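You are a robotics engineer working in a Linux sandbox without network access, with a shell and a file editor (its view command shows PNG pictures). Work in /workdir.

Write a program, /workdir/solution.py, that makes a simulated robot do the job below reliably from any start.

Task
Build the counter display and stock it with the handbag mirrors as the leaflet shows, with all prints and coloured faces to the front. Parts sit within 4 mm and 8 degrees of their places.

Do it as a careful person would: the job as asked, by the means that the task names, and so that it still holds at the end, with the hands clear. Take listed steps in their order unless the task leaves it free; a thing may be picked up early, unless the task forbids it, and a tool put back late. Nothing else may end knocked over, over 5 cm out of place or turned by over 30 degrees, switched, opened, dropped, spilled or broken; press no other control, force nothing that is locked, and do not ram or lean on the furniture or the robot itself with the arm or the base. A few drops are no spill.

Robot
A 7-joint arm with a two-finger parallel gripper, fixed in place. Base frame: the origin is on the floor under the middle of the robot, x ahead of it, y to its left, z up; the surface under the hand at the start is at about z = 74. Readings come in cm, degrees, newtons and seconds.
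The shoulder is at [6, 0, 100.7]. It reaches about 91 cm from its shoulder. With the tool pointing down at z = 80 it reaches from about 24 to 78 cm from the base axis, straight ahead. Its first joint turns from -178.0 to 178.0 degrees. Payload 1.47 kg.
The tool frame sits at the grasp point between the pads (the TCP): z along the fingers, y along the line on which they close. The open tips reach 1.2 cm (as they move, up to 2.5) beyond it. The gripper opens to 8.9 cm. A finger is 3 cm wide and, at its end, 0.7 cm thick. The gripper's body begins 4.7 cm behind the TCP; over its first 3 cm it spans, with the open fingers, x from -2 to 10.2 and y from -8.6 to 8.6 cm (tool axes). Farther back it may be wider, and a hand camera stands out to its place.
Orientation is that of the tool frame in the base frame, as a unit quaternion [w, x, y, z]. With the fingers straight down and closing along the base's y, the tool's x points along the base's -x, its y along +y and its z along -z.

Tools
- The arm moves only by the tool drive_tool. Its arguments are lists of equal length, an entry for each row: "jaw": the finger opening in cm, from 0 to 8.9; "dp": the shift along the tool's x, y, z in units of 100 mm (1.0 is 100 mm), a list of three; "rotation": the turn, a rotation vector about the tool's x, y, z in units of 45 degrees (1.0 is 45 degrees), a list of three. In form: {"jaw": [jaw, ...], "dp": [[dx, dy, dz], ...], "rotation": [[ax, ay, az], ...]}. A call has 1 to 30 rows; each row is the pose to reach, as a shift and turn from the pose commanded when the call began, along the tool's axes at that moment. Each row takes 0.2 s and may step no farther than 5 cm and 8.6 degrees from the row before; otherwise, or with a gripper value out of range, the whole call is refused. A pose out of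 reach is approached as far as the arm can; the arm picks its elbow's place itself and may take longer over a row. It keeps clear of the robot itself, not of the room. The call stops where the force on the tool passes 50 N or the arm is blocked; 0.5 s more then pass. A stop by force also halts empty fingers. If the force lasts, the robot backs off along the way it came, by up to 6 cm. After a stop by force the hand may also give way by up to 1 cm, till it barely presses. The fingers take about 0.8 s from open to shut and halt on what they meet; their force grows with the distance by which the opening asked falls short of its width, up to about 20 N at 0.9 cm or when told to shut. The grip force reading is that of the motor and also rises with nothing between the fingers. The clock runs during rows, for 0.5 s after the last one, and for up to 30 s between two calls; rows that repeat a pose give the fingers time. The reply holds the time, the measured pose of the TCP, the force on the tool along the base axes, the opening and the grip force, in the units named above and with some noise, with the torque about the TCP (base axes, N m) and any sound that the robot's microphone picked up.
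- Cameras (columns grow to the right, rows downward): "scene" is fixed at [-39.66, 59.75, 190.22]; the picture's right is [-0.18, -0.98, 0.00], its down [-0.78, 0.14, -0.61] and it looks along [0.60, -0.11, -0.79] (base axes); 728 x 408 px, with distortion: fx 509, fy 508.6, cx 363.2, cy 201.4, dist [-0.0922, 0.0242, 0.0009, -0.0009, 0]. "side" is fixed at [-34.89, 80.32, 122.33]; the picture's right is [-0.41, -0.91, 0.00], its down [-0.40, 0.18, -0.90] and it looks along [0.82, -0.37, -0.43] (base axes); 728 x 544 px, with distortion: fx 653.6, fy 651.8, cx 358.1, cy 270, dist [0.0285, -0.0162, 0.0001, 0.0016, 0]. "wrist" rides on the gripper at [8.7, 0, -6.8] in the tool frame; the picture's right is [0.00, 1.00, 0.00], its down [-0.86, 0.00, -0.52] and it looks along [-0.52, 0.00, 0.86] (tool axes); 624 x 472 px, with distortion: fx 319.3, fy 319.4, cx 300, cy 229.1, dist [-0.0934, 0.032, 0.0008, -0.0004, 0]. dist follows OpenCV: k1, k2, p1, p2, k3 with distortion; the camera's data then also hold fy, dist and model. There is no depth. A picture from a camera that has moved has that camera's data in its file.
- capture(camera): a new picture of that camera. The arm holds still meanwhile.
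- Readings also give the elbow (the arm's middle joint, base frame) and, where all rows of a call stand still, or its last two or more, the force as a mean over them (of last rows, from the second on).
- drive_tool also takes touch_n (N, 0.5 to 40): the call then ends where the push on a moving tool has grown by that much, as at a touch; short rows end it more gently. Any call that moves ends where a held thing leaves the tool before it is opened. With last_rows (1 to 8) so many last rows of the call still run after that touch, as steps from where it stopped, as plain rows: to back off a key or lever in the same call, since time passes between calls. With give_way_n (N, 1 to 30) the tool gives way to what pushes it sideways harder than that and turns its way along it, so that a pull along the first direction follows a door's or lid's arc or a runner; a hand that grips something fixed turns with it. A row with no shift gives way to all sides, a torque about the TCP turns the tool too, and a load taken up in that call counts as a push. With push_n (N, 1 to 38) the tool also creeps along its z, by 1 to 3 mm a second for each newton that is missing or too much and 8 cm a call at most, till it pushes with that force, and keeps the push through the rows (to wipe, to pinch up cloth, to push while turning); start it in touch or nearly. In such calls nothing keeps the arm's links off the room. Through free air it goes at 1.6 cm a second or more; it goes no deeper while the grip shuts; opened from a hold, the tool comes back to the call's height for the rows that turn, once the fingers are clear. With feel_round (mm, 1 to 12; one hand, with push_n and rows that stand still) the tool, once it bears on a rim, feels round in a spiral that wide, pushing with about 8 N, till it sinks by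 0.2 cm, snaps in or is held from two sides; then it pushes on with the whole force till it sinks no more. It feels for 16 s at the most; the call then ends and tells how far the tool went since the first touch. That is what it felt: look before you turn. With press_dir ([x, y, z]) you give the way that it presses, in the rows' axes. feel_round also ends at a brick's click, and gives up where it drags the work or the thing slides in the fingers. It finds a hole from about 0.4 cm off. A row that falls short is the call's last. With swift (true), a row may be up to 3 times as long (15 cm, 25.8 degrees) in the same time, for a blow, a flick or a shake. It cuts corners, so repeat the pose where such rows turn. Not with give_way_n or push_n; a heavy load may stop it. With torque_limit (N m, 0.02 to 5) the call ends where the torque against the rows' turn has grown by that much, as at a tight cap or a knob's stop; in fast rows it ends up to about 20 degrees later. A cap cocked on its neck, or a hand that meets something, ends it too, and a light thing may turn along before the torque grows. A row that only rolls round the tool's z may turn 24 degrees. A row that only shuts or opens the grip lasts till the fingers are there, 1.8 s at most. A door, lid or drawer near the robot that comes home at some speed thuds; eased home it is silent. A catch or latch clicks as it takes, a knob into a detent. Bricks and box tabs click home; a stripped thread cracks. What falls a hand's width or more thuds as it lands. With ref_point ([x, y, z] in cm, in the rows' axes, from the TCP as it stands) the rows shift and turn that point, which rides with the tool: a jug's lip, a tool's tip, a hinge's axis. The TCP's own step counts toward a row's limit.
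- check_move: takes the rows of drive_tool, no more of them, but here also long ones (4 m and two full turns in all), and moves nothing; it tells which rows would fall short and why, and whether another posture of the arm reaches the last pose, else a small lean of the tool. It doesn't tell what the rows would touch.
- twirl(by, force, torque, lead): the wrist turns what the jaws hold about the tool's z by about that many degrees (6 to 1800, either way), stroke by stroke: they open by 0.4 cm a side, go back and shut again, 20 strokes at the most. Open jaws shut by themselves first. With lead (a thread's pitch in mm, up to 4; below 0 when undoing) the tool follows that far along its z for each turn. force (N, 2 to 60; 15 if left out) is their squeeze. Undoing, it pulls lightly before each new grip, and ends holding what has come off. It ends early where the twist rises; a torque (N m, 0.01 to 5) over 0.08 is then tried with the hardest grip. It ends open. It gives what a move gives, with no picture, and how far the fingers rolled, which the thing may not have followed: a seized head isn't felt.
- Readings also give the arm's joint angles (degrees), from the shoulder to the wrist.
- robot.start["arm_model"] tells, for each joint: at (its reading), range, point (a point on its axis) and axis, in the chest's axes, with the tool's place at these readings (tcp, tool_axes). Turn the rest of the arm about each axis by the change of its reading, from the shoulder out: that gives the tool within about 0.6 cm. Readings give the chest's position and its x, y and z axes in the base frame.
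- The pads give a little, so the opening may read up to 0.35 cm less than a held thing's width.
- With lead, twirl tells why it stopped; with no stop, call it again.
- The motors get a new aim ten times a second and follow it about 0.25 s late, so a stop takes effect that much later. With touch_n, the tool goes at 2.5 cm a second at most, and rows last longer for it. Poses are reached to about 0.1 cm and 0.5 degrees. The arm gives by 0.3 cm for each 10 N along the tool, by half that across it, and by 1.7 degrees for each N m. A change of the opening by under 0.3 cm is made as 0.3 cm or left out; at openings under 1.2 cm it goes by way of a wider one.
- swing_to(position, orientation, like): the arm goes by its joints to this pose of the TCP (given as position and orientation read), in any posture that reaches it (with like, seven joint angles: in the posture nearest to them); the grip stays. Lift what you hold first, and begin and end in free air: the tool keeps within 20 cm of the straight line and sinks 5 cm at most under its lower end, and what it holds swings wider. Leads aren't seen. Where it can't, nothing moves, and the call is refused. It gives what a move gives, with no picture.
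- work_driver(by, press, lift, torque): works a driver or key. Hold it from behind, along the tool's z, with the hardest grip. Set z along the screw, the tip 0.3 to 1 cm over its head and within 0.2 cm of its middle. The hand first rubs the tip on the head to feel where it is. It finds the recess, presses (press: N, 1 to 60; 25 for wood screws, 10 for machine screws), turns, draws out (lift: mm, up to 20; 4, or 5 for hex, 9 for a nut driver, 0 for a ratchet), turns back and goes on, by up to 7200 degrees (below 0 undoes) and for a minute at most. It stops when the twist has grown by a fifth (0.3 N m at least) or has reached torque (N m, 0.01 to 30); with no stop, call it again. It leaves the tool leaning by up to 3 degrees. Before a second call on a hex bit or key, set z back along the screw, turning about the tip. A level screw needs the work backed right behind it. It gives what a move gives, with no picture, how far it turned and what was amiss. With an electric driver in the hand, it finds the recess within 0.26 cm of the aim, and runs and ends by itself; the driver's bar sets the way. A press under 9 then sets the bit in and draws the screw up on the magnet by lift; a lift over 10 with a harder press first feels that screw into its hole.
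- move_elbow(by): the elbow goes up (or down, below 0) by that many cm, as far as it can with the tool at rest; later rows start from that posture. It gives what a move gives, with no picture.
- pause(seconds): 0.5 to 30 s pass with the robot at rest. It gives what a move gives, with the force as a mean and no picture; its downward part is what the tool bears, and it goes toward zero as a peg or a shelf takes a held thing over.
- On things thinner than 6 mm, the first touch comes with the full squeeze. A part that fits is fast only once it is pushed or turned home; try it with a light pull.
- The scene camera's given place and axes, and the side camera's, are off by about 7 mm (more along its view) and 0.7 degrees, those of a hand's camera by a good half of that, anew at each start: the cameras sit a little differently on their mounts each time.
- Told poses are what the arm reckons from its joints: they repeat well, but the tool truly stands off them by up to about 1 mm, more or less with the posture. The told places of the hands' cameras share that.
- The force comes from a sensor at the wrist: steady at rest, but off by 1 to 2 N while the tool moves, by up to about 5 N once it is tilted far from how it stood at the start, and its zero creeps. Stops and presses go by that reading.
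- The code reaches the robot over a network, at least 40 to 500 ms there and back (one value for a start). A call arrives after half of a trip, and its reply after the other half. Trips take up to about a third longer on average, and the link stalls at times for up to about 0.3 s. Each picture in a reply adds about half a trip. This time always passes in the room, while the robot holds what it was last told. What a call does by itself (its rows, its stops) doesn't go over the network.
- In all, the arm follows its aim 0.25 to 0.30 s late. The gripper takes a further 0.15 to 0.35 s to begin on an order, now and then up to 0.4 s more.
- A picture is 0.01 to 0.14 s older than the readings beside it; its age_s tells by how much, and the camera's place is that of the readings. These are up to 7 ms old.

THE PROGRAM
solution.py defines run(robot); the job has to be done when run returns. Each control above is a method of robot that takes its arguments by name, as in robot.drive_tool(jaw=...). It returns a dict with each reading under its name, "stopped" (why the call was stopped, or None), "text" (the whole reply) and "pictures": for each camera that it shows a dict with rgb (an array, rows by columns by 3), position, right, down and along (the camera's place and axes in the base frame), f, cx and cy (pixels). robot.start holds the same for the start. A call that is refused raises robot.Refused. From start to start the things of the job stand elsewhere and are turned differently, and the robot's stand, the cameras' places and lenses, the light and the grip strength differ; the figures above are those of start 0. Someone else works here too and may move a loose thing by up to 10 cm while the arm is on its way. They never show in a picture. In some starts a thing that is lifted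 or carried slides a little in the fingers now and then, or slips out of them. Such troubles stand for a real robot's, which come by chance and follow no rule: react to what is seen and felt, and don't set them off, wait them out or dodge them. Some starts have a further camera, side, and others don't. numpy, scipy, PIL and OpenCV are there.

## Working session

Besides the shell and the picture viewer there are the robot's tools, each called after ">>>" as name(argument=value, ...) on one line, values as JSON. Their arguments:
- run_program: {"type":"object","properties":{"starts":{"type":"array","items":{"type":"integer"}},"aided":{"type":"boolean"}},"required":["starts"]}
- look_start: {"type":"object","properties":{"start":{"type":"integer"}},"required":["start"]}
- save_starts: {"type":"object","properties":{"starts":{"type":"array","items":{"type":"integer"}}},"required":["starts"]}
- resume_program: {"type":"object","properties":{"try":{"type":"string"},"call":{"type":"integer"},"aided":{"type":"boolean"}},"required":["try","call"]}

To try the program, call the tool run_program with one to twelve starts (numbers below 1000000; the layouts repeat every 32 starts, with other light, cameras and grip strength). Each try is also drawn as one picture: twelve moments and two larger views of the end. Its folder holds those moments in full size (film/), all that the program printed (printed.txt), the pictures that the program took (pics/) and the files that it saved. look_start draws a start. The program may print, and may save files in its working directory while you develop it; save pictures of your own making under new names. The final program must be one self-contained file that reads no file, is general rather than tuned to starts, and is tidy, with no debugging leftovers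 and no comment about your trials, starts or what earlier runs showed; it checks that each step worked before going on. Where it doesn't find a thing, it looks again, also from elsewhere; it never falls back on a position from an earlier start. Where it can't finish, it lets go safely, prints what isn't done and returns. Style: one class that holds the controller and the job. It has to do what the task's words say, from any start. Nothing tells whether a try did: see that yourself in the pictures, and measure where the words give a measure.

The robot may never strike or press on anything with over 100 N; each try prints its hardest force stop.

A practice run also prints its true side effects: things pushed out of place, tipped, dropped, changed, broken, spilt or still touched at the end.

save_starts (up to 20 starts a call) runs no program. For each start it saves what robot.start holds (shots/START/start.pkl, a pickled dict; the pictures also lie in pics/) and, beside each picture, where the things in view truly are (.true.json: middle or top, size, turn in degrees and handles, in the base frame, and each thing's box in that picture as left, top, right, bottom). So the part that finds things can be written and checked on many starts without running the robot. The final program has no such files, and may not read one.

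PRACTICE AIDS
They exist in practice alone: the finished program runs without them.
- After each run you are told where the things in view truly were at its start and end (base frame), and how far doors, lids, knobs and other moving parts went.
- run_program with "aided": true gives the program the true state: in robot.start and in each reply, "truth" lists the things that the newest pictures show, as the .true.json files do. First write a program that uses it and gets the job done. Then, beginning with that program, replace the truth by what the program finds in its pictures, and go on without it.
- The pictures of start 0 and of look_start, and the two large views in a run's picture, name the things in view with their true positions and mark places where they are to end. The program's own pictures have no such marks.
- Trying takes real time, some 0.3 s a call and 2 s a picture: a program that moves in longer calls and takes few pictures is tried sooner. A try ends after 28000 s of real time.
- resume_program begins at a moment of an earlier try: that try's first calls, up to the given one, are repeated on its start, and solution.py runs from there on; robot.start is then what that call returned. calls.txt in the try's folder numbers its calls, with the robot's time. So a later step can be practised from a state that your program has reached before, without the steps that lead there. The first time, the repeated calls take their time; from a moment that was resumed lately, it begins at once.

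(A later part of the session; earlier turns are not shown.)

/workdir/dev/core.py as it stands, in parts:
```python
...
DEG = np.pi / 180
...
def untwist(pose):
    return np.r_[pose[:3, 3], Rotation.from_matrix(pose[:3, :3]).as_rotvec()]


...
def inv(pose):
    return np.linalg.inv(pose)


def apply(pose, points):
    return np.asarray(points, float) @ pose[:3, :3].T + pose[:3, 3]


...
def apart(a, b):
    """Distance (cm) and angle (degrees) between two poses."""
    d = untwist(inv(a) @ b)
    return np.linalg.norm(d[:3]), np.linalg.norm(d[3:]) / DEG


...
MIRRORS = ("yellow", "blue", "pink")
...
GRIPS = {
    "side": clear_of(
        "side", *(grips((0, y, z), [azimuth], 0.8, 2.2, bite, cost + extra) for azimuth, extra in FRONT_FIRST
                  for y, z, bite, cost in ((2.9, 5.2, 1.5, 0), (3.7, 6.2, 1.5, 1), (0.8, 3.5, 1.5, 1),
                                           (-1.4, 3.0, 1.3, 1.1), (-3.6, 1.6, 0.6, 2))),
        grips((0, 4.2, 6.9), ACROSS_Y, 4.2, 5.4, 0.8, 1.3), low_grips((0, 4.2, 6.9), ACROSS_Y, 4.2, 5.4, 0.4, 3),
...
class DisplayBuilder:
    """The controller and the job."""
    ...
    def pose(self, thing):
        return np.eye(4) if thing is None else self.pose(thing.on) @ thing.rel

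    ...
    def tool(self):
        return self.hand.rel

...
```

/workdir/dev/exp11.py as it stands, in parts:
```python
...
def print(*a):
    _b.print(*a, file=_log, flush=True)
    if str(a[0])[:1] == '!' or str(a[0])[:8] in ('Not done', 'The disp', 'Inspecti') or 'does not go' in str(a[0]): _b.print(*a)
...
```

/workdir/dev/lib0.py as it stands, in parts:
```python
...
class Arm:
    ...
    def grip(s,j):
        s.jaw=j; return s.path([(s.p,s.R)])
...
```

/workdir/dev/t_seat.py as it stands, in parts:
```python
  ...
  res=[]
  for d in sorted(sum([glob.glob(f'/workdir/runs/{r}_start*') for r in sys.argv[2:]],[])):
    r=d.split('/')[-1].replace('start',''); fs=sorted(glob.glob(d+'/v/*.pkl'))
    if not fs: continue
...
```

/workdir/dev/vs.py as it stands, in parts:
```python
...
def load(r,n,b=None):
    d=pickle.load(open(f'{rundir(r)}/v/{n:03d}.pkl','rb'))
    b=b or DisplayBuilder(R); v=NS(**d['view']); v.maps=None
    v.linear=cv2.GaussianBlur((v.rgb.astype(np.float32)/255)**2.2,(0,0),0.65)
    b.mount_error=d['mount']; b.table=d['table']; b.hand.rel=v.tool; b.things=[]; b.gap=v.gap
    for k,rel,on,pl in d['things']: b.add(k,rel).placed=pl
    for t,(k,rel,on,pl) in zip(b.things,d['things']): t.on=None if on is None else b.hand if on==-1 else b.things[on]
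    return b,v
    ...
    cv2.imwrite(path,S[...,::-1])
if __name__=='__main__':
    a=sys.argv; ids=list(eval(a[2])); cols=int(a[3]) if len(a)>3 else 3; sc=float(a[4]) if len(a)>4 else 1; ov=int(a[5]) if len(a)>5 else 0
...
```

>>> run_program(starts=[258,267,256,264,260,269,275,278], aided=true)

```text
start 258: the program ran to its end; ended at 966 s after 470 calls; force stops 0; side effects: none; picture: runs/042_start258/film.png
truly, at the start (base frame, cm): display base middle [42.9, 32.9, 75.0], turned 54.0 degrees; stepped side middle [31.2, 58.5, 80.4], turned -78.0 degrees; sign post middle [29.1, 63.6, 84.3], turned 102.0 degrees; stepped side middle [32.3, 53.6, 80.4], turned -78.0 degrees; sign post middle [33.1, 67.8, 84.3], turned 102.0 degrees; slotted step middle [63.6, -4.9, 74.9], turned -35.0 degrees; slotted step middle [49.1, 15.7, 74.9], turned 50.0 degrees; slotted step middle [67.2, 3.8, 74.9], turned -48.0 degrees; header sign middle [81.4, 24.5, 76.7], turned 131.0 degrees; price ticket middle [70.9, 13.5, 76.5], turned -49.0 degrees; handbag mirror middle [6.3, 47.2, 77.6], turned -39.0 degrees; handbag mirror middle [9.0, 50.5, 77.6], turned -39.0 degrees; handbag mirror middle [11.6, 53.7, 77.6], turned -39.0 degrees; handbag mirror middle [14.8, 45.7, 77.6], turned -39.0 degrees; handbag mirror middle [17.4, 48.9, 77.6], turned -39.0 degrees; handbag mirror middle [12.1, 42.5, 77.6], turned -39.0 degrees
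truly, at the end (base frame, cm): display base middle [42.9, 32.9, 75.0], turned 54.0 degrees; stepped side middle [49.5, 41.9, 80.1], turned 54.0 degrees; sign post middle [31.3, 30.7, 84.4], turned 24.0 degrees; stepped side middle [36.2, 23.8, 80.1], turned 54.0 degrees; sign post middle [41.4, 44.4, 84.4], turned -96.0 degrees; slotted step middle [42.9, 32.8, 82.0], turned 54.0 degrees; slotted step middle [46.2, 30.3, 79.0], turned -126.0 degrees; slotted step middle [39.5, 35.3, 85.0], turned -126.0 degrees; header sign middle [36.4, 37.5, 93.9], turned 53.0 degrees; price ticket middle [49.4, 28.0, 76.8], turned 54.0 degrees; handbag mirror middle [39.5, 35.4, 87.7], turned 54.0 degrees; handbag mirror middle [9.0, 50.5, 77.6], turned -39.0 degrees; handbag mirror middle [35.6, 29.9, 87.7], turned 54.0 degrees; handbag mirror middle [14.8, 45.7, 77.6], turned -39.0 degrees; handbag mirror middle [17.4, 48.9, 77.6], turned -39.0 degrees; handbag mirror middle [42.3, 24.9, 81.7], turned 53.0 degrees
The display is built and stocked.
! t 965.9 views 112

start 267: the program ran to its end; ended at 645 s after 365 calls; force stops 0; side effects: none; picture: runs/042_start267/film.png
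truly, at the start (base frame, cm): display base middle [45.2, 34.7, 75.0], turned -110.0 degrees; stepped side middle [31.5, 61.5, 80.4], turned -41.0 degrees; sign post middle [26.7, 64.3, 84.3], turned 139.0 degrees; stepped side middle [35.2, 58.2, 80.4], turned -41.0 degrees; sign post middle [27.4, 70.0, 84.3], turned 139.0 degrees; slotted step middle [58.8, -2.1, 74.9], turned -43.0 degrees; slotted step middle [62.7, 3.2, 74.9], turned -43.0 degrees; slotted step middle [67.5, 11.1, 74.9], turned -48.0 degrees; header sign middle [78.9, 26.9, 76.7], turned -56.0 degrees; price ticket middle [74.7, 14.8, 76.5], turned -45.0 degrees; handbag mirror middle [9.2, 49.5, 77.6], turned -43.0 degrees; handbag mirror middle [12.1, 52.5, 77.6], turned -43.0 degrees; handbag mirror middle [14.9, 55.6, 77.6], turned -43.0 degrees; handbag mirror middle [17.6, 47.5, 77.6], turned -43.0 degrees; handbag mirror middle [20.4, 50.5, 77.6], turned -43.0 degrees; handbag mirror middle [14.7, 44.4, 77.6], turned -43.0 degrees
truly, at the end (base frame, cm): display base middle [45.2, 34.7, 75.0], turned -110.0 degrees; stepped side middle [41.4, 24.2, 80.1], turned -110.0 degrees; sign post middle [55.6, 40.0, 84.4], turned 160.0 degrees; stepped side middle [49.0, 45.2, 80.1], turned -110.0 degrees; sign post middle [49.8, 24.0, 84.4], turned -110.0 degrees; slotted step middle [41.3, 36.2, 79.0], turned 70.0 degrees; slotted step middle [45.2, 34.8, 82.0], turned 70.0 degrees; slotted step middle [49.1, 33.4, 85.0], turned -110.0 degrees; header sign middle [52.7, 32.1, 93.9], turned -110.0 degrees; price ticket middle [37.5, 37.5, 76.8], turned -110.0 degrees; handbag mirror middle [43.6, 42.5, 81.7], turned -110.0 degrees; handbag mirror middle [12.1, 52.5, 77.6], turned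 -43.0 degrees; handbag mirror middle [51.4, 39.7, 87.7], turned -110.0 degrees; handbag mirror middle [17.6, 47.5, 77.6], turned -43.0 degrees; handbag mirror middle [20.4, 50.5, 77.6], turned -43.0 degrees; handbag mirror middle [49.1, 33.4, 87.7], turned -110.0 degrees
The display is built and stocked.
! t 645.3 views 90

start 256: the program ran to its end; ended at 805 s after 432 calls; force stops 0; side effects: none; picture: runs/042_start256/film.png
truly, at the start (base frame, cm): display base middle [44.2, 38.5, 75.0], turned 113.0 degrees; stepped side middle [27.4, 66.3, 80.4], turned -57.0 degrees; sign post middle [23.5, 70.3, 84.3], turned 123.0 degrees; stepped side middle [30.1, 62.1, 80.4], turned -57.0 degrees; sign post middle [25.8, 75.6, 84.3], turned 123.0 degrees; slotted step middle [57.4, 1.3, 74.9], turned 149.0 degrees; slotted step middle [59.6, 10.8, 74.9], turned -47.0 degrees; slotted step middle [65.3, 16.7, 74.9], turned -45.0 degrees; header sign middle [73.3, 25.8, 77.2], turned -51.0 degrees; price ticket middle [69.6, 22.9, 76.5], turned -51.0 degrees; handbag mirror middle [5.8, 56.4, 77.6], turned -42.0 degrees; handbag mirror middle [8.6, 59.5, 77.6], turned -42.0 degrees; handbag mirror middle [11.4, 62.7, 77.6], turned -42.0 degrees; handbag mirror middle [14.1, 54.5, 77.6], turned -42.0 degrees; handbag mirror middle [17.0, 57.6, 77.6], turned -42.0 degrees; handbag mirror middle [11.3, 51.4, 77.6], turned -42.0 degrees
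truly, at the end (base frame, cm): display base middle [44.2, 38.5, 75.0], turned 113.0 degrees; stepped side middle [39.9, 48.8, 80.1], turned 113.0 degrees; sign post middle [40.1, 27.5, 84.4], turned 83.0 degrees; stepped side middle [48.6, 28.1, 80.1], turned 113.0 degrees; sign post middle [33.6, 43.2, 84.4], turned -157.0 degrees; slotted step middle [48.1, 40.1, 79.0], turned 113.0 degrees; slotted step middle [40.5, 36.8, 85.0], turned 113.0 degrees; slotted step middle [44.2, 38.4, 82.0], turned 113.0 degrees; header sign middle [36.9, 35.4, 93.9], turned 113.0 degrees; price ticket middle [51.8, 41.6, 76.8], turned 113.0 degrees; handbag mirror middle [40.5, 36.8, 87.7], turned 113.0 degrees; handbag mirror middle [8.6, 59.5, 77.6], turned -42.0 degrees; handbag mirror middle [43.1, 30.6, 87.7], turned 113.0 degrees; handbag mirror middle [14.1, 54.5, 77.6], turned -42.0 degrees; handbag mirror middle [17.0, 57.6, 77.6], turned -42.0 degrees; handbag mirror middle [50.7, 33.9, 81.7], turned 113.0 degrees
The display is built and stocked.
! t 804.8 views 107

start 264: the program ran to its end; ended at 763 s after 418 calls; force stops 0; side effects: none; picture: runs/042_start264/film.png
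truly, at the start (base frame, cm): display base middle [38.1, 35.4, 75.0], turned 21.0 degrees; stepped side middle [28.4, 64.4, 80.4], turned -27.0 degrees; sign post middle [23.1, 66.0, 84.3], turned 153.0 degrees; stepped side middle [32.9, 62.1, 80.4], turned -27.0 degrees; sign post middle [22.4, 71.7, 84.3], turned 153.0 degrees; slotted step middle [50.0, 0.7, 74.9], turned -44.0 degrees; slotted step middle [54.4, 8.9, 74.9], turned -39.0 degrees; slotted step middle [60.9, 12.1, 74.9], turned -44.0 degrees; header sign middle [69.4, 30.4, 76.7], turned -51.0 degrees; price ticket middle [66.5, 15.9, 76.5], turned -48.0 degrees; handbag mirror middle [0.3, 49.2, 77.6], turned -45.0 degrees; handbag mirror middle [3.3, 52.2, 77.6], turned -45.0 degrees; handbag mirror middle [6.2, 55.1, 77.6], turned -45.0 degrees; handbag mirror middle [8.5, 46.8, 77.6], turned -45.0 degrees; handbag mirror middle [11.5, 49.8, 77.6], turned -45.0 degrees; handbag mirror middle [5.6, 43.9, 77.6], turned -45.0 degrees
truly, at the end (base frame, cm): display base middle [38.1, 35.4, 75.0], turned 21.0 degrees; stepped side middle [48.6, 39.5, 80.1], turned 22.0 degrees; sign post middle [27.3, 39.8, 84.4], turned -159.0 degrees; stepped side middle [27.8, 31.3, 80.1], turned 21.0 degrees; sign post middle [43.1, 46.0, 84.4], turned 81.0 degrees; slotted step middle [38.2, 35.4, 82.0], turned -159.0 degrees; slotted step middle [39.7, 31.5, 79.0], turned -159.0 degrees; slotted step middle [36.7, 39.4, 85.0], turned 21.0 degrees; header sign middle [35.2, 42.9, 93.9], turned 21.0 degrees; price ticket middle [41.2, 27.8, 76.8], turned 22.0 degrees; handbag mirror middle [0.3, 49.2, 77.6], turned -45.0 degrees; handbag mirror middle [3.3, 52.2, 77.6], turned -45.0 degrees; handbag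 mirror middle [6.2, 55.1, 77.6], turned -45.0 degrees; handbag mirror middle [8.5, 46.8, 77.6], turned -45.0 degrees; handbag mirror middle [11.5, 49.8, 77.6], turned -45.0 degrees; handbag mirror middle [36.8, 39.4, 87.7], turned 22.0 degrees
The display is built and stocked.
! t 763.3 views 103

start 260: the program ran to its end; ended at 1649 s after 902 calls; force stops 0; side effects: none; picture: runs/042_start260/film.png
truly, at the start (base frame, cm): display base middle [44.0, 29.6, 75.0], turned -49.0 degrees; stepped side middle [29.9, 59.6, 80.4], turned -35.0 degrees; sign post middle [24.8, 61.9, 84.3], turned 145.0 degrees; stepped side middle [34.1, 56.7, 80.4], turned -35.0 degrees; sign post middle [24.9, 67.6, 84.3], turned 145.0 degrees; slotted step middle [49.5, 2.9, 74.9], turned -44.0 degrees; slotted step middle [65.6, -3.1, 74.9], turned -40.0 degrees; slotted step middle [66.2, 9.0, 74.9], turned -45.0 degrees; header sign middle [77.8, 26.8, 76.7], turned -53.0 degrees; price ticket middle [70.0, 14.8, 76.5], turned -45.0 degrees; handbag mirror middle [7.4, 44.8, 77.6], turned -43.0 degrees; handbag mirror middle [10.3, 47.9, 77.6], turned -43.0 degrees; handbag mirror middle [13.2, 51.0, 77.6], turned -43.0 degrees; handbag mirror middle [15.8, 42.8, 77.6], turned -43.0 degrees; handbag mirror middle [18.7, 45.8, 77.6], turned -43.0 degrees; handbag mirror middle [12.9, 39.7, 77.6], turned -43.0 degrees
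truly, at the end (base frame, cm): display base middle [43.8, 29.3, 75.0], turned -48.0 degrees; stepped side middle [51.3, 21.0, 80.1], turned -48.0 degrees; sign post middle [44.0, 40.9, 84.4], turned -161.0 degrees; stepped side middle [36.3, 37.6, 80.1], turned -48.0 degrees; sign post middle [55.4, 28.3, 84.4], turned 162.0 degrees; slotted step middle [43.9, 29.3, 82.0], turned 132.0 degrees; slotted step middle [40.8, 26.5, 79.0], turned 132.0 degrees; slotted step middle [47.0, 32.1, 85.0], turned 132.0 degrees; header sign middle [49.7, 34.7, 93.9], turned -48.0 degrees; price ticket middle [37.7, 23.8, 76.8], turned -48.0 degrees; handbag mirror middle [47.1, 32.1, 87.7], turned -48.0 degrees; handbag mirror middle [10.3, 47.9, 77.6], turned -43.0 degrees; handbag mirror middle [42.6, 37.0, 87.7], turned -47.0 degrees; handbag mirror middle [15.8, 42.8, 77.6], turned -43.0 degrees; handbag mirror middle [18.7, 45.8, 77.6], turned -43.0 degrees; handbag mirror middle [36.3, 31.3, 81.7], turned -48.0 degrees
Left side: the side does not go in.
Left side: the side does not go in.
Left side: the side does not go in.
Price ticket: the ticket does not go in.
The display is built and stocked.
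! t 1648.5 views 215

start 269: the program ran to its end; ended at 1218 s after 626 calls; force stops 0; side effects: none; picture: runs/042_start269/film.png
truly, at the start (base frame, cm): display base middle [52.8, -11.0, 75.0], turned -6.0 degrees; stepped side middle [61.4, 14.9, 80.4], turned -94.0 degrees; sign post middle [60.8, 20.4, 84.3], turned 86.0 degrees; stepped side middle [61.0, 9.9, 80.4], turned -94.0 degrees; sign post middle [65.8, 23.3, 84.3], turned 86.0 degrees; slotted step middle [31.1, -36.5, 74.9], turned 94.0 degrees; slotted step middle [38.3, -48.7, 74.9], turned -86.0 degrees; slotted step middle [46.1, -39.6, 74.9], turned -86.0 degrees; header sign middle [67.8, -41.2, 76.7], turned -106.0 degrees; price ticket middle [54.5, -44.2, 76.5], turned -86.0 degrees; handbag mirror middle [31.2, 23.4, 77.6], turned -84.0 degrees; handbag mirror middle [35.3, 23.8, 77.6], turned -84.0 degrees; handbag mirror middle [39.5, 24.3, 77.6], turned -84.0 degrees; handbag mirror middle [36.2, 16.4, 77.6], turned -84.0 degrees; handbag mirror middle [40.3, 16.8, 77.6], turned -84.0 degrees; handbag mirror middle [32.0, 15.9, 77.6], turned -84.0 degrees
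truly, at the end (base frame, cm): display base middle [52.8, -11.1, 75.0], turned -6.0 degrees; stepped side middle [64.0, -12.2, 80.1], turned -6.0 degrees; sign post middle [45.2, -2.2, 84.4], turned 60.0 degrees; stepped side middle [41.7, -9.9, 80.1], turned -6.0 degrees; sign post middle [62.1, -4.1, 84.4], turned 1.0 degrees; slotted step middle [53.3, -6.9, 85.0], turned 174.0 degrees; slotted step middle [52.4, -15.2, 79.0], turned 174.0 degrees; slotted step middle [52.9, -11.1, 82.0], turned 174.0 degrees; header sign middle [53.7, -3.1, 93.9], turned -6.0 degrees; price ticket middle [52.0, -19.2, 76.8], turned -6.0 degrees; handbag mirror middle [53.4, -6.9, 87.7], turned -5.0 degrees; handbag mirror middle [35.3, 23.8, 77.6], turned -84.0 degrees; handbag mirror middle [46.7, -6.3, 87.7], turned -6.0 degrees; handbag mirror middle [36.2, 16.4, 77.6], turned -84.0 degrees; handbag mirror middle [40.3, 16.8, 77.6], turned -84.0 degrees; handbag mirror middle [45.8, -14.5, 81.7], turned -6.0 degrees
Left side: the side does not go in.
The display is built and stocked.
! t 1217.6 views 152

start 275: the program ran to its end; ended at 1032 s after 697 calls; force stops 0; side effects: none; picture: runs/042_start275/film.png
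truly, at the start (base frame, cm): display base middle [43.2, 37.8, 75.0], turned -37.0 degrees; stepped side middle [32.1, 62.5, 80.4], turned -54.0 degrees; sign post middle [28.0, 66.4, 84.3], turned 126.0 degrees; stepped side middle [35.0, 58.5, 80.4], turned -54.0 degrees; sign post middle [30.0, 71.8, 84.3], turned 126.0 degrees; slotted step middle [47.9, 11.5, 74.9], turned 135.0 degrees; slotted step middle [63.0, 9.3, 74.9], turned -45.0 degrees; slotted step middle [66.0, 14.8, 74.9], turned -45.0 degrees; header sign middle [73.1, 32.5, 76.7], turned 145.0 degrees; price ticket middle [67.2, 21.9, 76.5], turned -47.0 degrees; handbag mirror middle [7.1, 57.1, 77.6], turned -58.0 degrees; handbag mirror middle [10.7, 59.4, 77.6], turned -58.0 degrees; handbag mirror middle [14.2, 61.6, 77.6], turned -58.0 degrees; handbag mirror middle [14.7, 53.0, 77.6], turned -58.0 degrees; handbag mirror middle [18.2, 55.3, 77.6], turned -58.0 degrees; handbag mirror middle [11.1, 50.8, 77.6], turned -58.0 degrees
truly, at the end (base frame, cm): display base middle [43.1, 37.8, 75.0], turned -37.0 degrees; stepped side middle [52.0, 31.0, 80.1], turned -37.0 degrees; sign post middle [41.0, 49.2, 84.5], turned -66.0 degrees; stepped side middle [34.0, 44.5, 80.1], turned -37.0 degrees; sign post middle [54.7, 39.0, 84.5], turned 143.0 degrees; slotted step middle [40.5, 34.4, 79.0], turned 143.0 degrees; slotted step middle [43.0, 37.7, 82.0], turned -37.0 degrees; slotted step middle [45.5, 41.1, 85.0], turned -37.0 degrees; header sign middle [47.9, 44.1, 93.9], turned -37.0 degrees; price ticket middle [38.1, 31.2, 76.8], turned -37.0 degrees; handbag mirror middle [45.5, 41.0, 87.7], turned -36.0 degrees; handbag mirror middle [10.7, 59.4, 77.6], turned -58.0 degrees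; handbag mirror middle [40.1, 45.1, 87.7], turned -37.0 degrees; handbag mirror middle [14.7, 53.0, 77.6], turned -58.0 degrees; handbag mirror middle [18.2, 55.3, 77.6], turned -58.0 degrees; handbag mirror middle [35.0, 38.5, 81.7], turned -37.0 degrees
Left side: the side does not go in.
Left side: the side does not go in.
Left side: the side does not go in.
The display is built and stocked.
! t 1032.4 views 170

start 278: the program ran to its end; ended at 683 s after 405 calls; force stops 0; side effects: none; picture: runs/042_start278/film.png
truly, at the start (base frame, cm): display base middle [50.6, 11.6, 75.0], turned -6.0 degrees; stepped side middle [60.3, 34.4, 80.4], turned -87.0 degrees; sign post middle [59.0, 39.8, 84.3], turned 93.0 degrees; stepped side middle [60.5, 29.4, 80.4], turned -87.0 degrees; sign post middle [63.7, 43.2, 84.3], turned 93.0 degrees; slotted step middle [33.6, -25.9, 74.9], turned -87.0 degrees; slotted step middle [41.4, -25.1, 74.9], turned -95.0 degrees; slotted step middle [54.2, -3.9, 74.9], turned -177.0 degrees; header sign middle [65.8, -19.0, 76.7], turned 87.0 degrees; price ticket middle [54.1, -24.5, 76.5], turned -82.0 degrees; handbag mirror middle [33.7, 44.7, 77.6], turned -86.0 degrees; handbag mirror middle [37.9, 45.0, 77.6], turned -86.0 degrees; handbag mirror middle [42.1, 45.3, 77.6], turned -86.0 degrees; handbag mirror middle [38.5, 37.5, 77.6], turned -86.0 degrees; handbag mirror middle [42.6, 37.8, 77.6], turned -86.0 degrees; handbag mirror middle [34.3, 37.2, 77.6], turned -86.0 degrees
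truly, at the end (base frame, cm): display base middle [50.6, 11.6, 75.0], turned -6.0 degrees; stepped side middle [61.8, 10.5, 80.1], turned -6.0 degrees; sign post middle [42.9, 20.3, 84.4], turned -95.0 degrees; stepped side middle [39.5, 12.7, 80.1], turned -6.0 degrees; sign post middle [59.9, 18.7, 84.4], turned 24.0 degrees; slotted step middle [50.6, 11.6, 82.0], turned 174.0 degrees; slotted step middle [50.2, 7.5, 79.0], turned -6.0 degrees; slotted step middle [51.0, 15.8, 85.0], turned 174.0 degrees; header sign middle [51.4, 19.5, 93.9], turned -6.0 degrees; price ticket middle [49.8, 3.4, 76.8], turned -6.0 degrees; handbag mirror middle [51.1, 15.9, 87.7], turned -5.0 degrees; handbag mirror middle [37.9, 45.0, 77.6], turned -86.0 degrees; handbag mirror middle [44.4, 16.5, 87.7], turned -7.0 degrees; handbag mirror middle [38.5, 37.5, 77.6], turned -86.0 degrees; handbag mirror middle [42.6, 37.8, 77.6], turned -86.0 degrees; handbag mirror middle [43.6, 8.2, 81.7], turned -6.0 degrees
The display is built and stocked.
! t 683.0 views 99
```

```bash
cd /workdir && cat > dev/t_slide.py <<'E'
"""replay check_hold over the carries of aided runs: t_slide.py RUNS [kinds] [module]"""
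from vs import *
import importlib, os
np.set_printoptions(precision=2,suppress=True,linewidth=190)
MID = {'side': 3.85, 'step': 0.9, 'post': 9.65, 'ticket': 1.6, 'header': 2.75}
def p6(T):
    d = untwist(T); return np.r_[d[:3], d[3:] / DEG]
def carries(runs):
    path=f'/workdir/tmp/carries_{runs.replace(" ","_")}.pkl'
    if os.path.exists(path): return pickle.load(open(path,'rb'))
    out=[]
    for d in sorted(sum([glob.glob(f'/workdir/runs/{r}_start*') for r in runs.split()],[])):
        r=d.split('/')[-1].replace('start',''); cur=None
        for f in sorted(glob.glob(d+'/v/*.pkl')):
            n=int(f[-7:-4]); T=pickle.load(open(f,'rb'))['things']
            h=[t for t in T if t[2]==-1]
            if not h: cur=None; continue
            if cur is None: cur=(r,h[0][0],[]); out.append(cur)
            cur[2].append(n)
    pickle.dump(out,open(path,'wb')); return out
def replay(r,ns,fn,most=4,seed=0):
    res=[]
    for k,n in enumerate(ns[:most]):
        b,v=load(r,n); part=b.held
        if k==0:
            hold=last=part.rel; grip=min(GRIPS[part.kind],key=lambda g:sum(apart(inv(g.tool),hold)))
        b.grip,b.hold=grip,hold; part.loose=grip.cost>=2.5 and part.kind!='side'; part.rel=last; b.random=np.random.default_rng(seed)
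        fn(b,part,v,*([0.02] if k==3 else [])); last=part.rel
        c=apply(b.pose(part),[0,0,MID.get(part.kind,3.0)]); t=min(v.truth,key=lambda t:np.linalg.norm(c-t['centre']))
        res.append(((t['centre']-c)@v.tool[:3,:3], t['tilt']-np.degrees(np.arccos(min(1,b.pose(part)[2,2])))))
    return grip,res
if __name__=='__main__':
    kinds=sys.argv[2].split() if len(sys.argv)>2 and sys.argv[2] else list(GRIPS)
    M=importlib.import_module(sys.argv[3]) if len(sys.argv)>3 else C
    tot=Counter()
    for r,kind,ns in carries(sys.argv[1]):
        if kind not in kinds or len(ns)<3: continue
        g,res=replay(r,ns,M.DisplayBuilder.check_hold); key='mirror' if kind in MIRRORS else kind
        bad=[np.linalg.norm(e)>0.33 or abs(t)>2.5 for e,t in res]; tot[key]+=1; tot[key+'!']+=bad[2]; tot[key+'!!']+=bad[-1]
        if bad[2] or bad[-1]: print(r,ns[0],len(ns),kind,p6(g.tool@g.pinch)[:3],'c',g.cost,'tilt',round(np.degrees(np.arccos(-g.tool[2,2]))),' '.join(f'{e[0]:.1f},{e[2]:.1f},{t:.0f}°' for e,t in res),flush=True)
    print(sorted(tot.items()))
E
cd dev && time python3 t_slide.py 042; cd ..; python3 dev/st.py 42 | cut -c1-260
```

```text
042_258 15 12 side [0.  2.9 5.2] c 0 tilt 20 0.3,0.8,-10° 0.2,0.8,-6° 0.2,0.7,-6° 0.3,-0.1,-0°
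042_258 60 3 post [ 0.   0.  14.4] c 0.0 tilt 10 -0.1,0.5,-0° -0.2,0.4,-1° -0.2,0.5,-1°
042_258 80 3 header [0.   0.   2.75] c 3.0 tilt 90 0.2,0.2,-0° -0.0,0.0,-0° 0.3,0.2,-0°
042_260 15 66 side [0.  2.9 5.2] c 0 tilt 20 0.3,0.8,-1° 0.3,0.8,1° 0.3,0.8,1° 0.5,0.6,-0°
042_260 84 11 side [0.  2.9 5.2] c 0 tilt 0 0.1,-0.1,-1° 0.0,0.4,2° 0.0,0.4,2° 0.0,0.4,2°
042_260 145 24 ticket [0.   0.   2.25] c 0.0 tilt 0 -0.0,1.3,-0° 0.0,1.3,-0° -0.0,1.3,1° -0.0,0.5,-0°
042_260 172 4 ticket [0.   0.   2.25] c 0.0 tilt 0 0.1,0.0,0° 0.0,0.6,0° 0.1,0.5,1° 0.1,0.1,0°
042_264 83 3 pink [0.   0.25 4.7 ] c 0 tilt 0 0.1,2.8,-1° -3.8,0.2,-1° -3.7,5.3,-0°
042_264 95 3 yellow [0.   0.25 4.7 ] c 0 tilt 0 -4.0,2.8,-0° -4.0,6.0,-0° -4.1,3.7,-0°
042_269 15 22 side [0.  2.9 5.2] c 0 tilt 20 0.9,2.1,-1° 0.8,2.1,1° 0.8,2.1,-0° 0.5,0.6,-0°
042_275 15 66 side [0.  2.9 5.2] c 0 tilt 20 0.2,0.8,-0° 0.3,0.8,1° 0.3,0.8,0° 0.4,0.8,1°
042_275 84 15 side [0.  2.9 5.2] c 0 tilt 0 1.3,0.1,-1° 1.2,0.1,0° 1.3,0.1,-0° 0.6,0.3,1°
042_275 144 3 header [0.  0.  4.2] c 0.0 tilt 20 -0.0,-0.3,-2° -0.1,-0.4,2° -0.1,-0.4,2°
[('header', 9), ('header!', np.int64(2)), ('header!!', np.int64(2)), ('mirror', 24), ('mirror!', np.int64(2)), ('mirror!!', np.int64(2)), ('post', 16), ('post!', np.int64(1)), ('post!!', np.int64(1)), ('side', 19), ('side!', np.int64(6)), ('side!!', np.int64(6)), ('step', 24), ('step!', np.int64(0)), ('step!!', np.int64(0)), ('ticket', 10), ('ticket!', np.int64(2)), ('ticket!!', np.int64(1))]
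## 042_start256
   lefsid >seat c1 w0.8g0 <side did not come up as it should.> F(v20 0.88 0.1 0:0) >seat c1 w0.8g0 [4 tries]
   midste >seat c1 w3.6g0 [5 tries]
## 042_start258
   lefsid >seat c1 w0.8g0 [10 tries]
   heasig >seat c2 w0.5g0 <header was missed by fingers.> F(v75 0.81 0.2 90:90) >spot 0 c24 w5.5g3 >seat c11 w5.5g3
## 042_start260
   lefsid >seat c1 w0.8g0 [19 tries] <side does not go in.> >slot 0 c9 w0.8g0 [19 tries] <side does not go in.> >seat c12 w0.8g0 [15 tries] <side does not go in.> >seat c18 w0.8g0 >seat c0 w0.8g0 [9 tries]
   rigsid >seat c1 w4.2g1 <side slipped out of fingers.> F(v103 0.82 0.1 0:0) >seat c2 w0.8g1
   pritic >seat c3 w0.4g0 [20 tries] <ticket does not go in.> >slot 0 c10 w0.4g0 >seat c3 w0.4g0
   yeltop >seat c1 w3.4g0 <yellow slipped out of fingers.> F(v195 0.66 0.1 0:6) >seat c1 w3.4g0
## 042_start264
   lefsid >seat c1 w0.8g0 <side did not come up as it should.> F(v20 0.84 0.1 0:0) >seat c1 w0.8g0
## 042_start267
## 042_start269
   lefsid >seat c1 w0.8g0 [16 tries] <side does not go in.> >slot 0 c8 w0.8g0 <side slipped out of fingers.> F(v41 0.75 0.1 0:0) >seat c0 w0.8g0 [4 tries]
   pritic >seat c3 w0.4g0 <ticket slipped out of fingers.> F(v97 0.89 0.2 0:1) >seat c2 w0.4g0 <ticket slipped out of fingers.> F(v108 0.93 0.1 90:90) >spot 1 c22 w3.2g4 >seat c10 w8.0g4
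## 042_start275
   lefsid >seat c1 w0.8g0 [20 tries] <side does not go in.> >slot 0 c9 w0.8g0 [20 tries] <side does not go in.> >seat c13 w0.8g0 [20 tries] <side does not go in.> >seat c18 w0.8g0 >seat c1 w0.8g0 [13 tries]
## 042_start278
   lefsid >seat c1 w0.8g0 [10 tries]
real	1m16.479s
user	1m33.684s
sys	0m3.628s
```

```bash
cd /workdir; wc -l dev/core.py; cat dev/build.sh; cat dev/t_slide.py
```

```text
1849 dev/core.py
#!/bin/bash
cd /workdir
if [ -n "$1" ]; then cat dev/core.py dev/hooks.py dev/$1.py > solution.py; else cp dev/core.py solution.py; fi
python3 -m py_compile solution.py && wc -l solution.py; date
"""replay check_hold over the carries of aided runs: t_slide.py RUNS [kinds] [module]"""
from vs import *
import importlib, os
np.set_printoptions(precision=2,suppress=True,linewidth=190)
MID = {'side': 3.85, 'step': 0.9, 'post': 9.65, 'ticket': 1.6, 'header': 2.75}
def p6(T):
    d = untwist(T); return np.r_[d[:3], d[3:] / DEG]
def carries(runs):
    path=f'/workdir/tmp/carries_{runs.replace(" ","_")}.pkl'
    if os.path.exists(path): return pickle.load(open(path,'rb'))
    out=[]
    for d in sorted(sum([glob.glob(f'/workdir/runs/{r}_start*') for r in runs.split()],[])):
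        r=d.split('/')[-1].replace('start',''); cur=None
        for f in sorted(glob.glob(d+'/v/*.pkl')):
            n=int(f[-7:-4]); T=pickle.load(open(f,'rb'))['things']
            h=[t for t in T if t[2]==-1]
            if not h: cur=None; continue
            if cur is None: cur=(r,h[0][0],[]); out.append(cur)
            cur[2].append(n)
    pickle.dump(out,open(path,'wb')); return out
def replay(r,ns,fn,most=4,seed=0):
    res=[]
    for k,n in enumerate(ns[:most]):
        b,v=load(r,n); part=b.held
        if k==0:
            hold=last=part.rel; grip=min(GRIPS[part.kind],key=lambda g:sum(apart(inv(g.tool),hold)))
        b.grip,b.hold=grip,hold; part.loose=grip.cost>=2.5 and part.kind!='side'; part.rel=last; b.random=np.random.default_rng(seed)
        fn(b,part,v,*([0.02] if k==3 else [])); last=part.rel
        c=apply(b.pose(part),[0,0,MID.get(part.kind,3.0)]); t=min(v.truth,key=lambda t:np.linalg.norm(c-t['centre']))
        res.append(((t['centre']-c)@v.tool[:3,:3], t['tilt']-np.degrees(np.arccos(min(1,b.pose(part)[2,2])))))
    return grip,res
if __name__=='__main__':
    kinds=sys.argv[2].split() if len(sys.argv)>2 and sys.argv[2] else list(GRIPS)
    M=importlib.import_module(sys.argv[3]) if len(sys.argv)>3 else C
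    tot=Counter()
    for r,kind,ns in carries(sys.argv[1]):
        if kind not in kinds or len(ns)<3: continue
        g,res=replay(r,ns,M.DisplayBuilder.check_hold); key='mirror' if kind in MIRRORS else kind
        bad=[np.linalg.norm(e)>0.33 or abs(t)>2.5 for e,t in res]; tot[key]+=1; tot[key+'!']+=bad[2]; tot[key+'!!']+=bad[-1]
        if bad[2] or bad[-1]: print(r,ns[0],len(ns),kind,p6(g.tool@g.pinch)[:3],'c',g.cost,'tilt',round(np.degrees(np.arccos(-g.tool[2,2]))),' '.join(f'{e[0]:.1f},{e[2]:.1f},{t:.0f}°' for e,t in res),flush=True)
    print(sorted(tot.items()))
```

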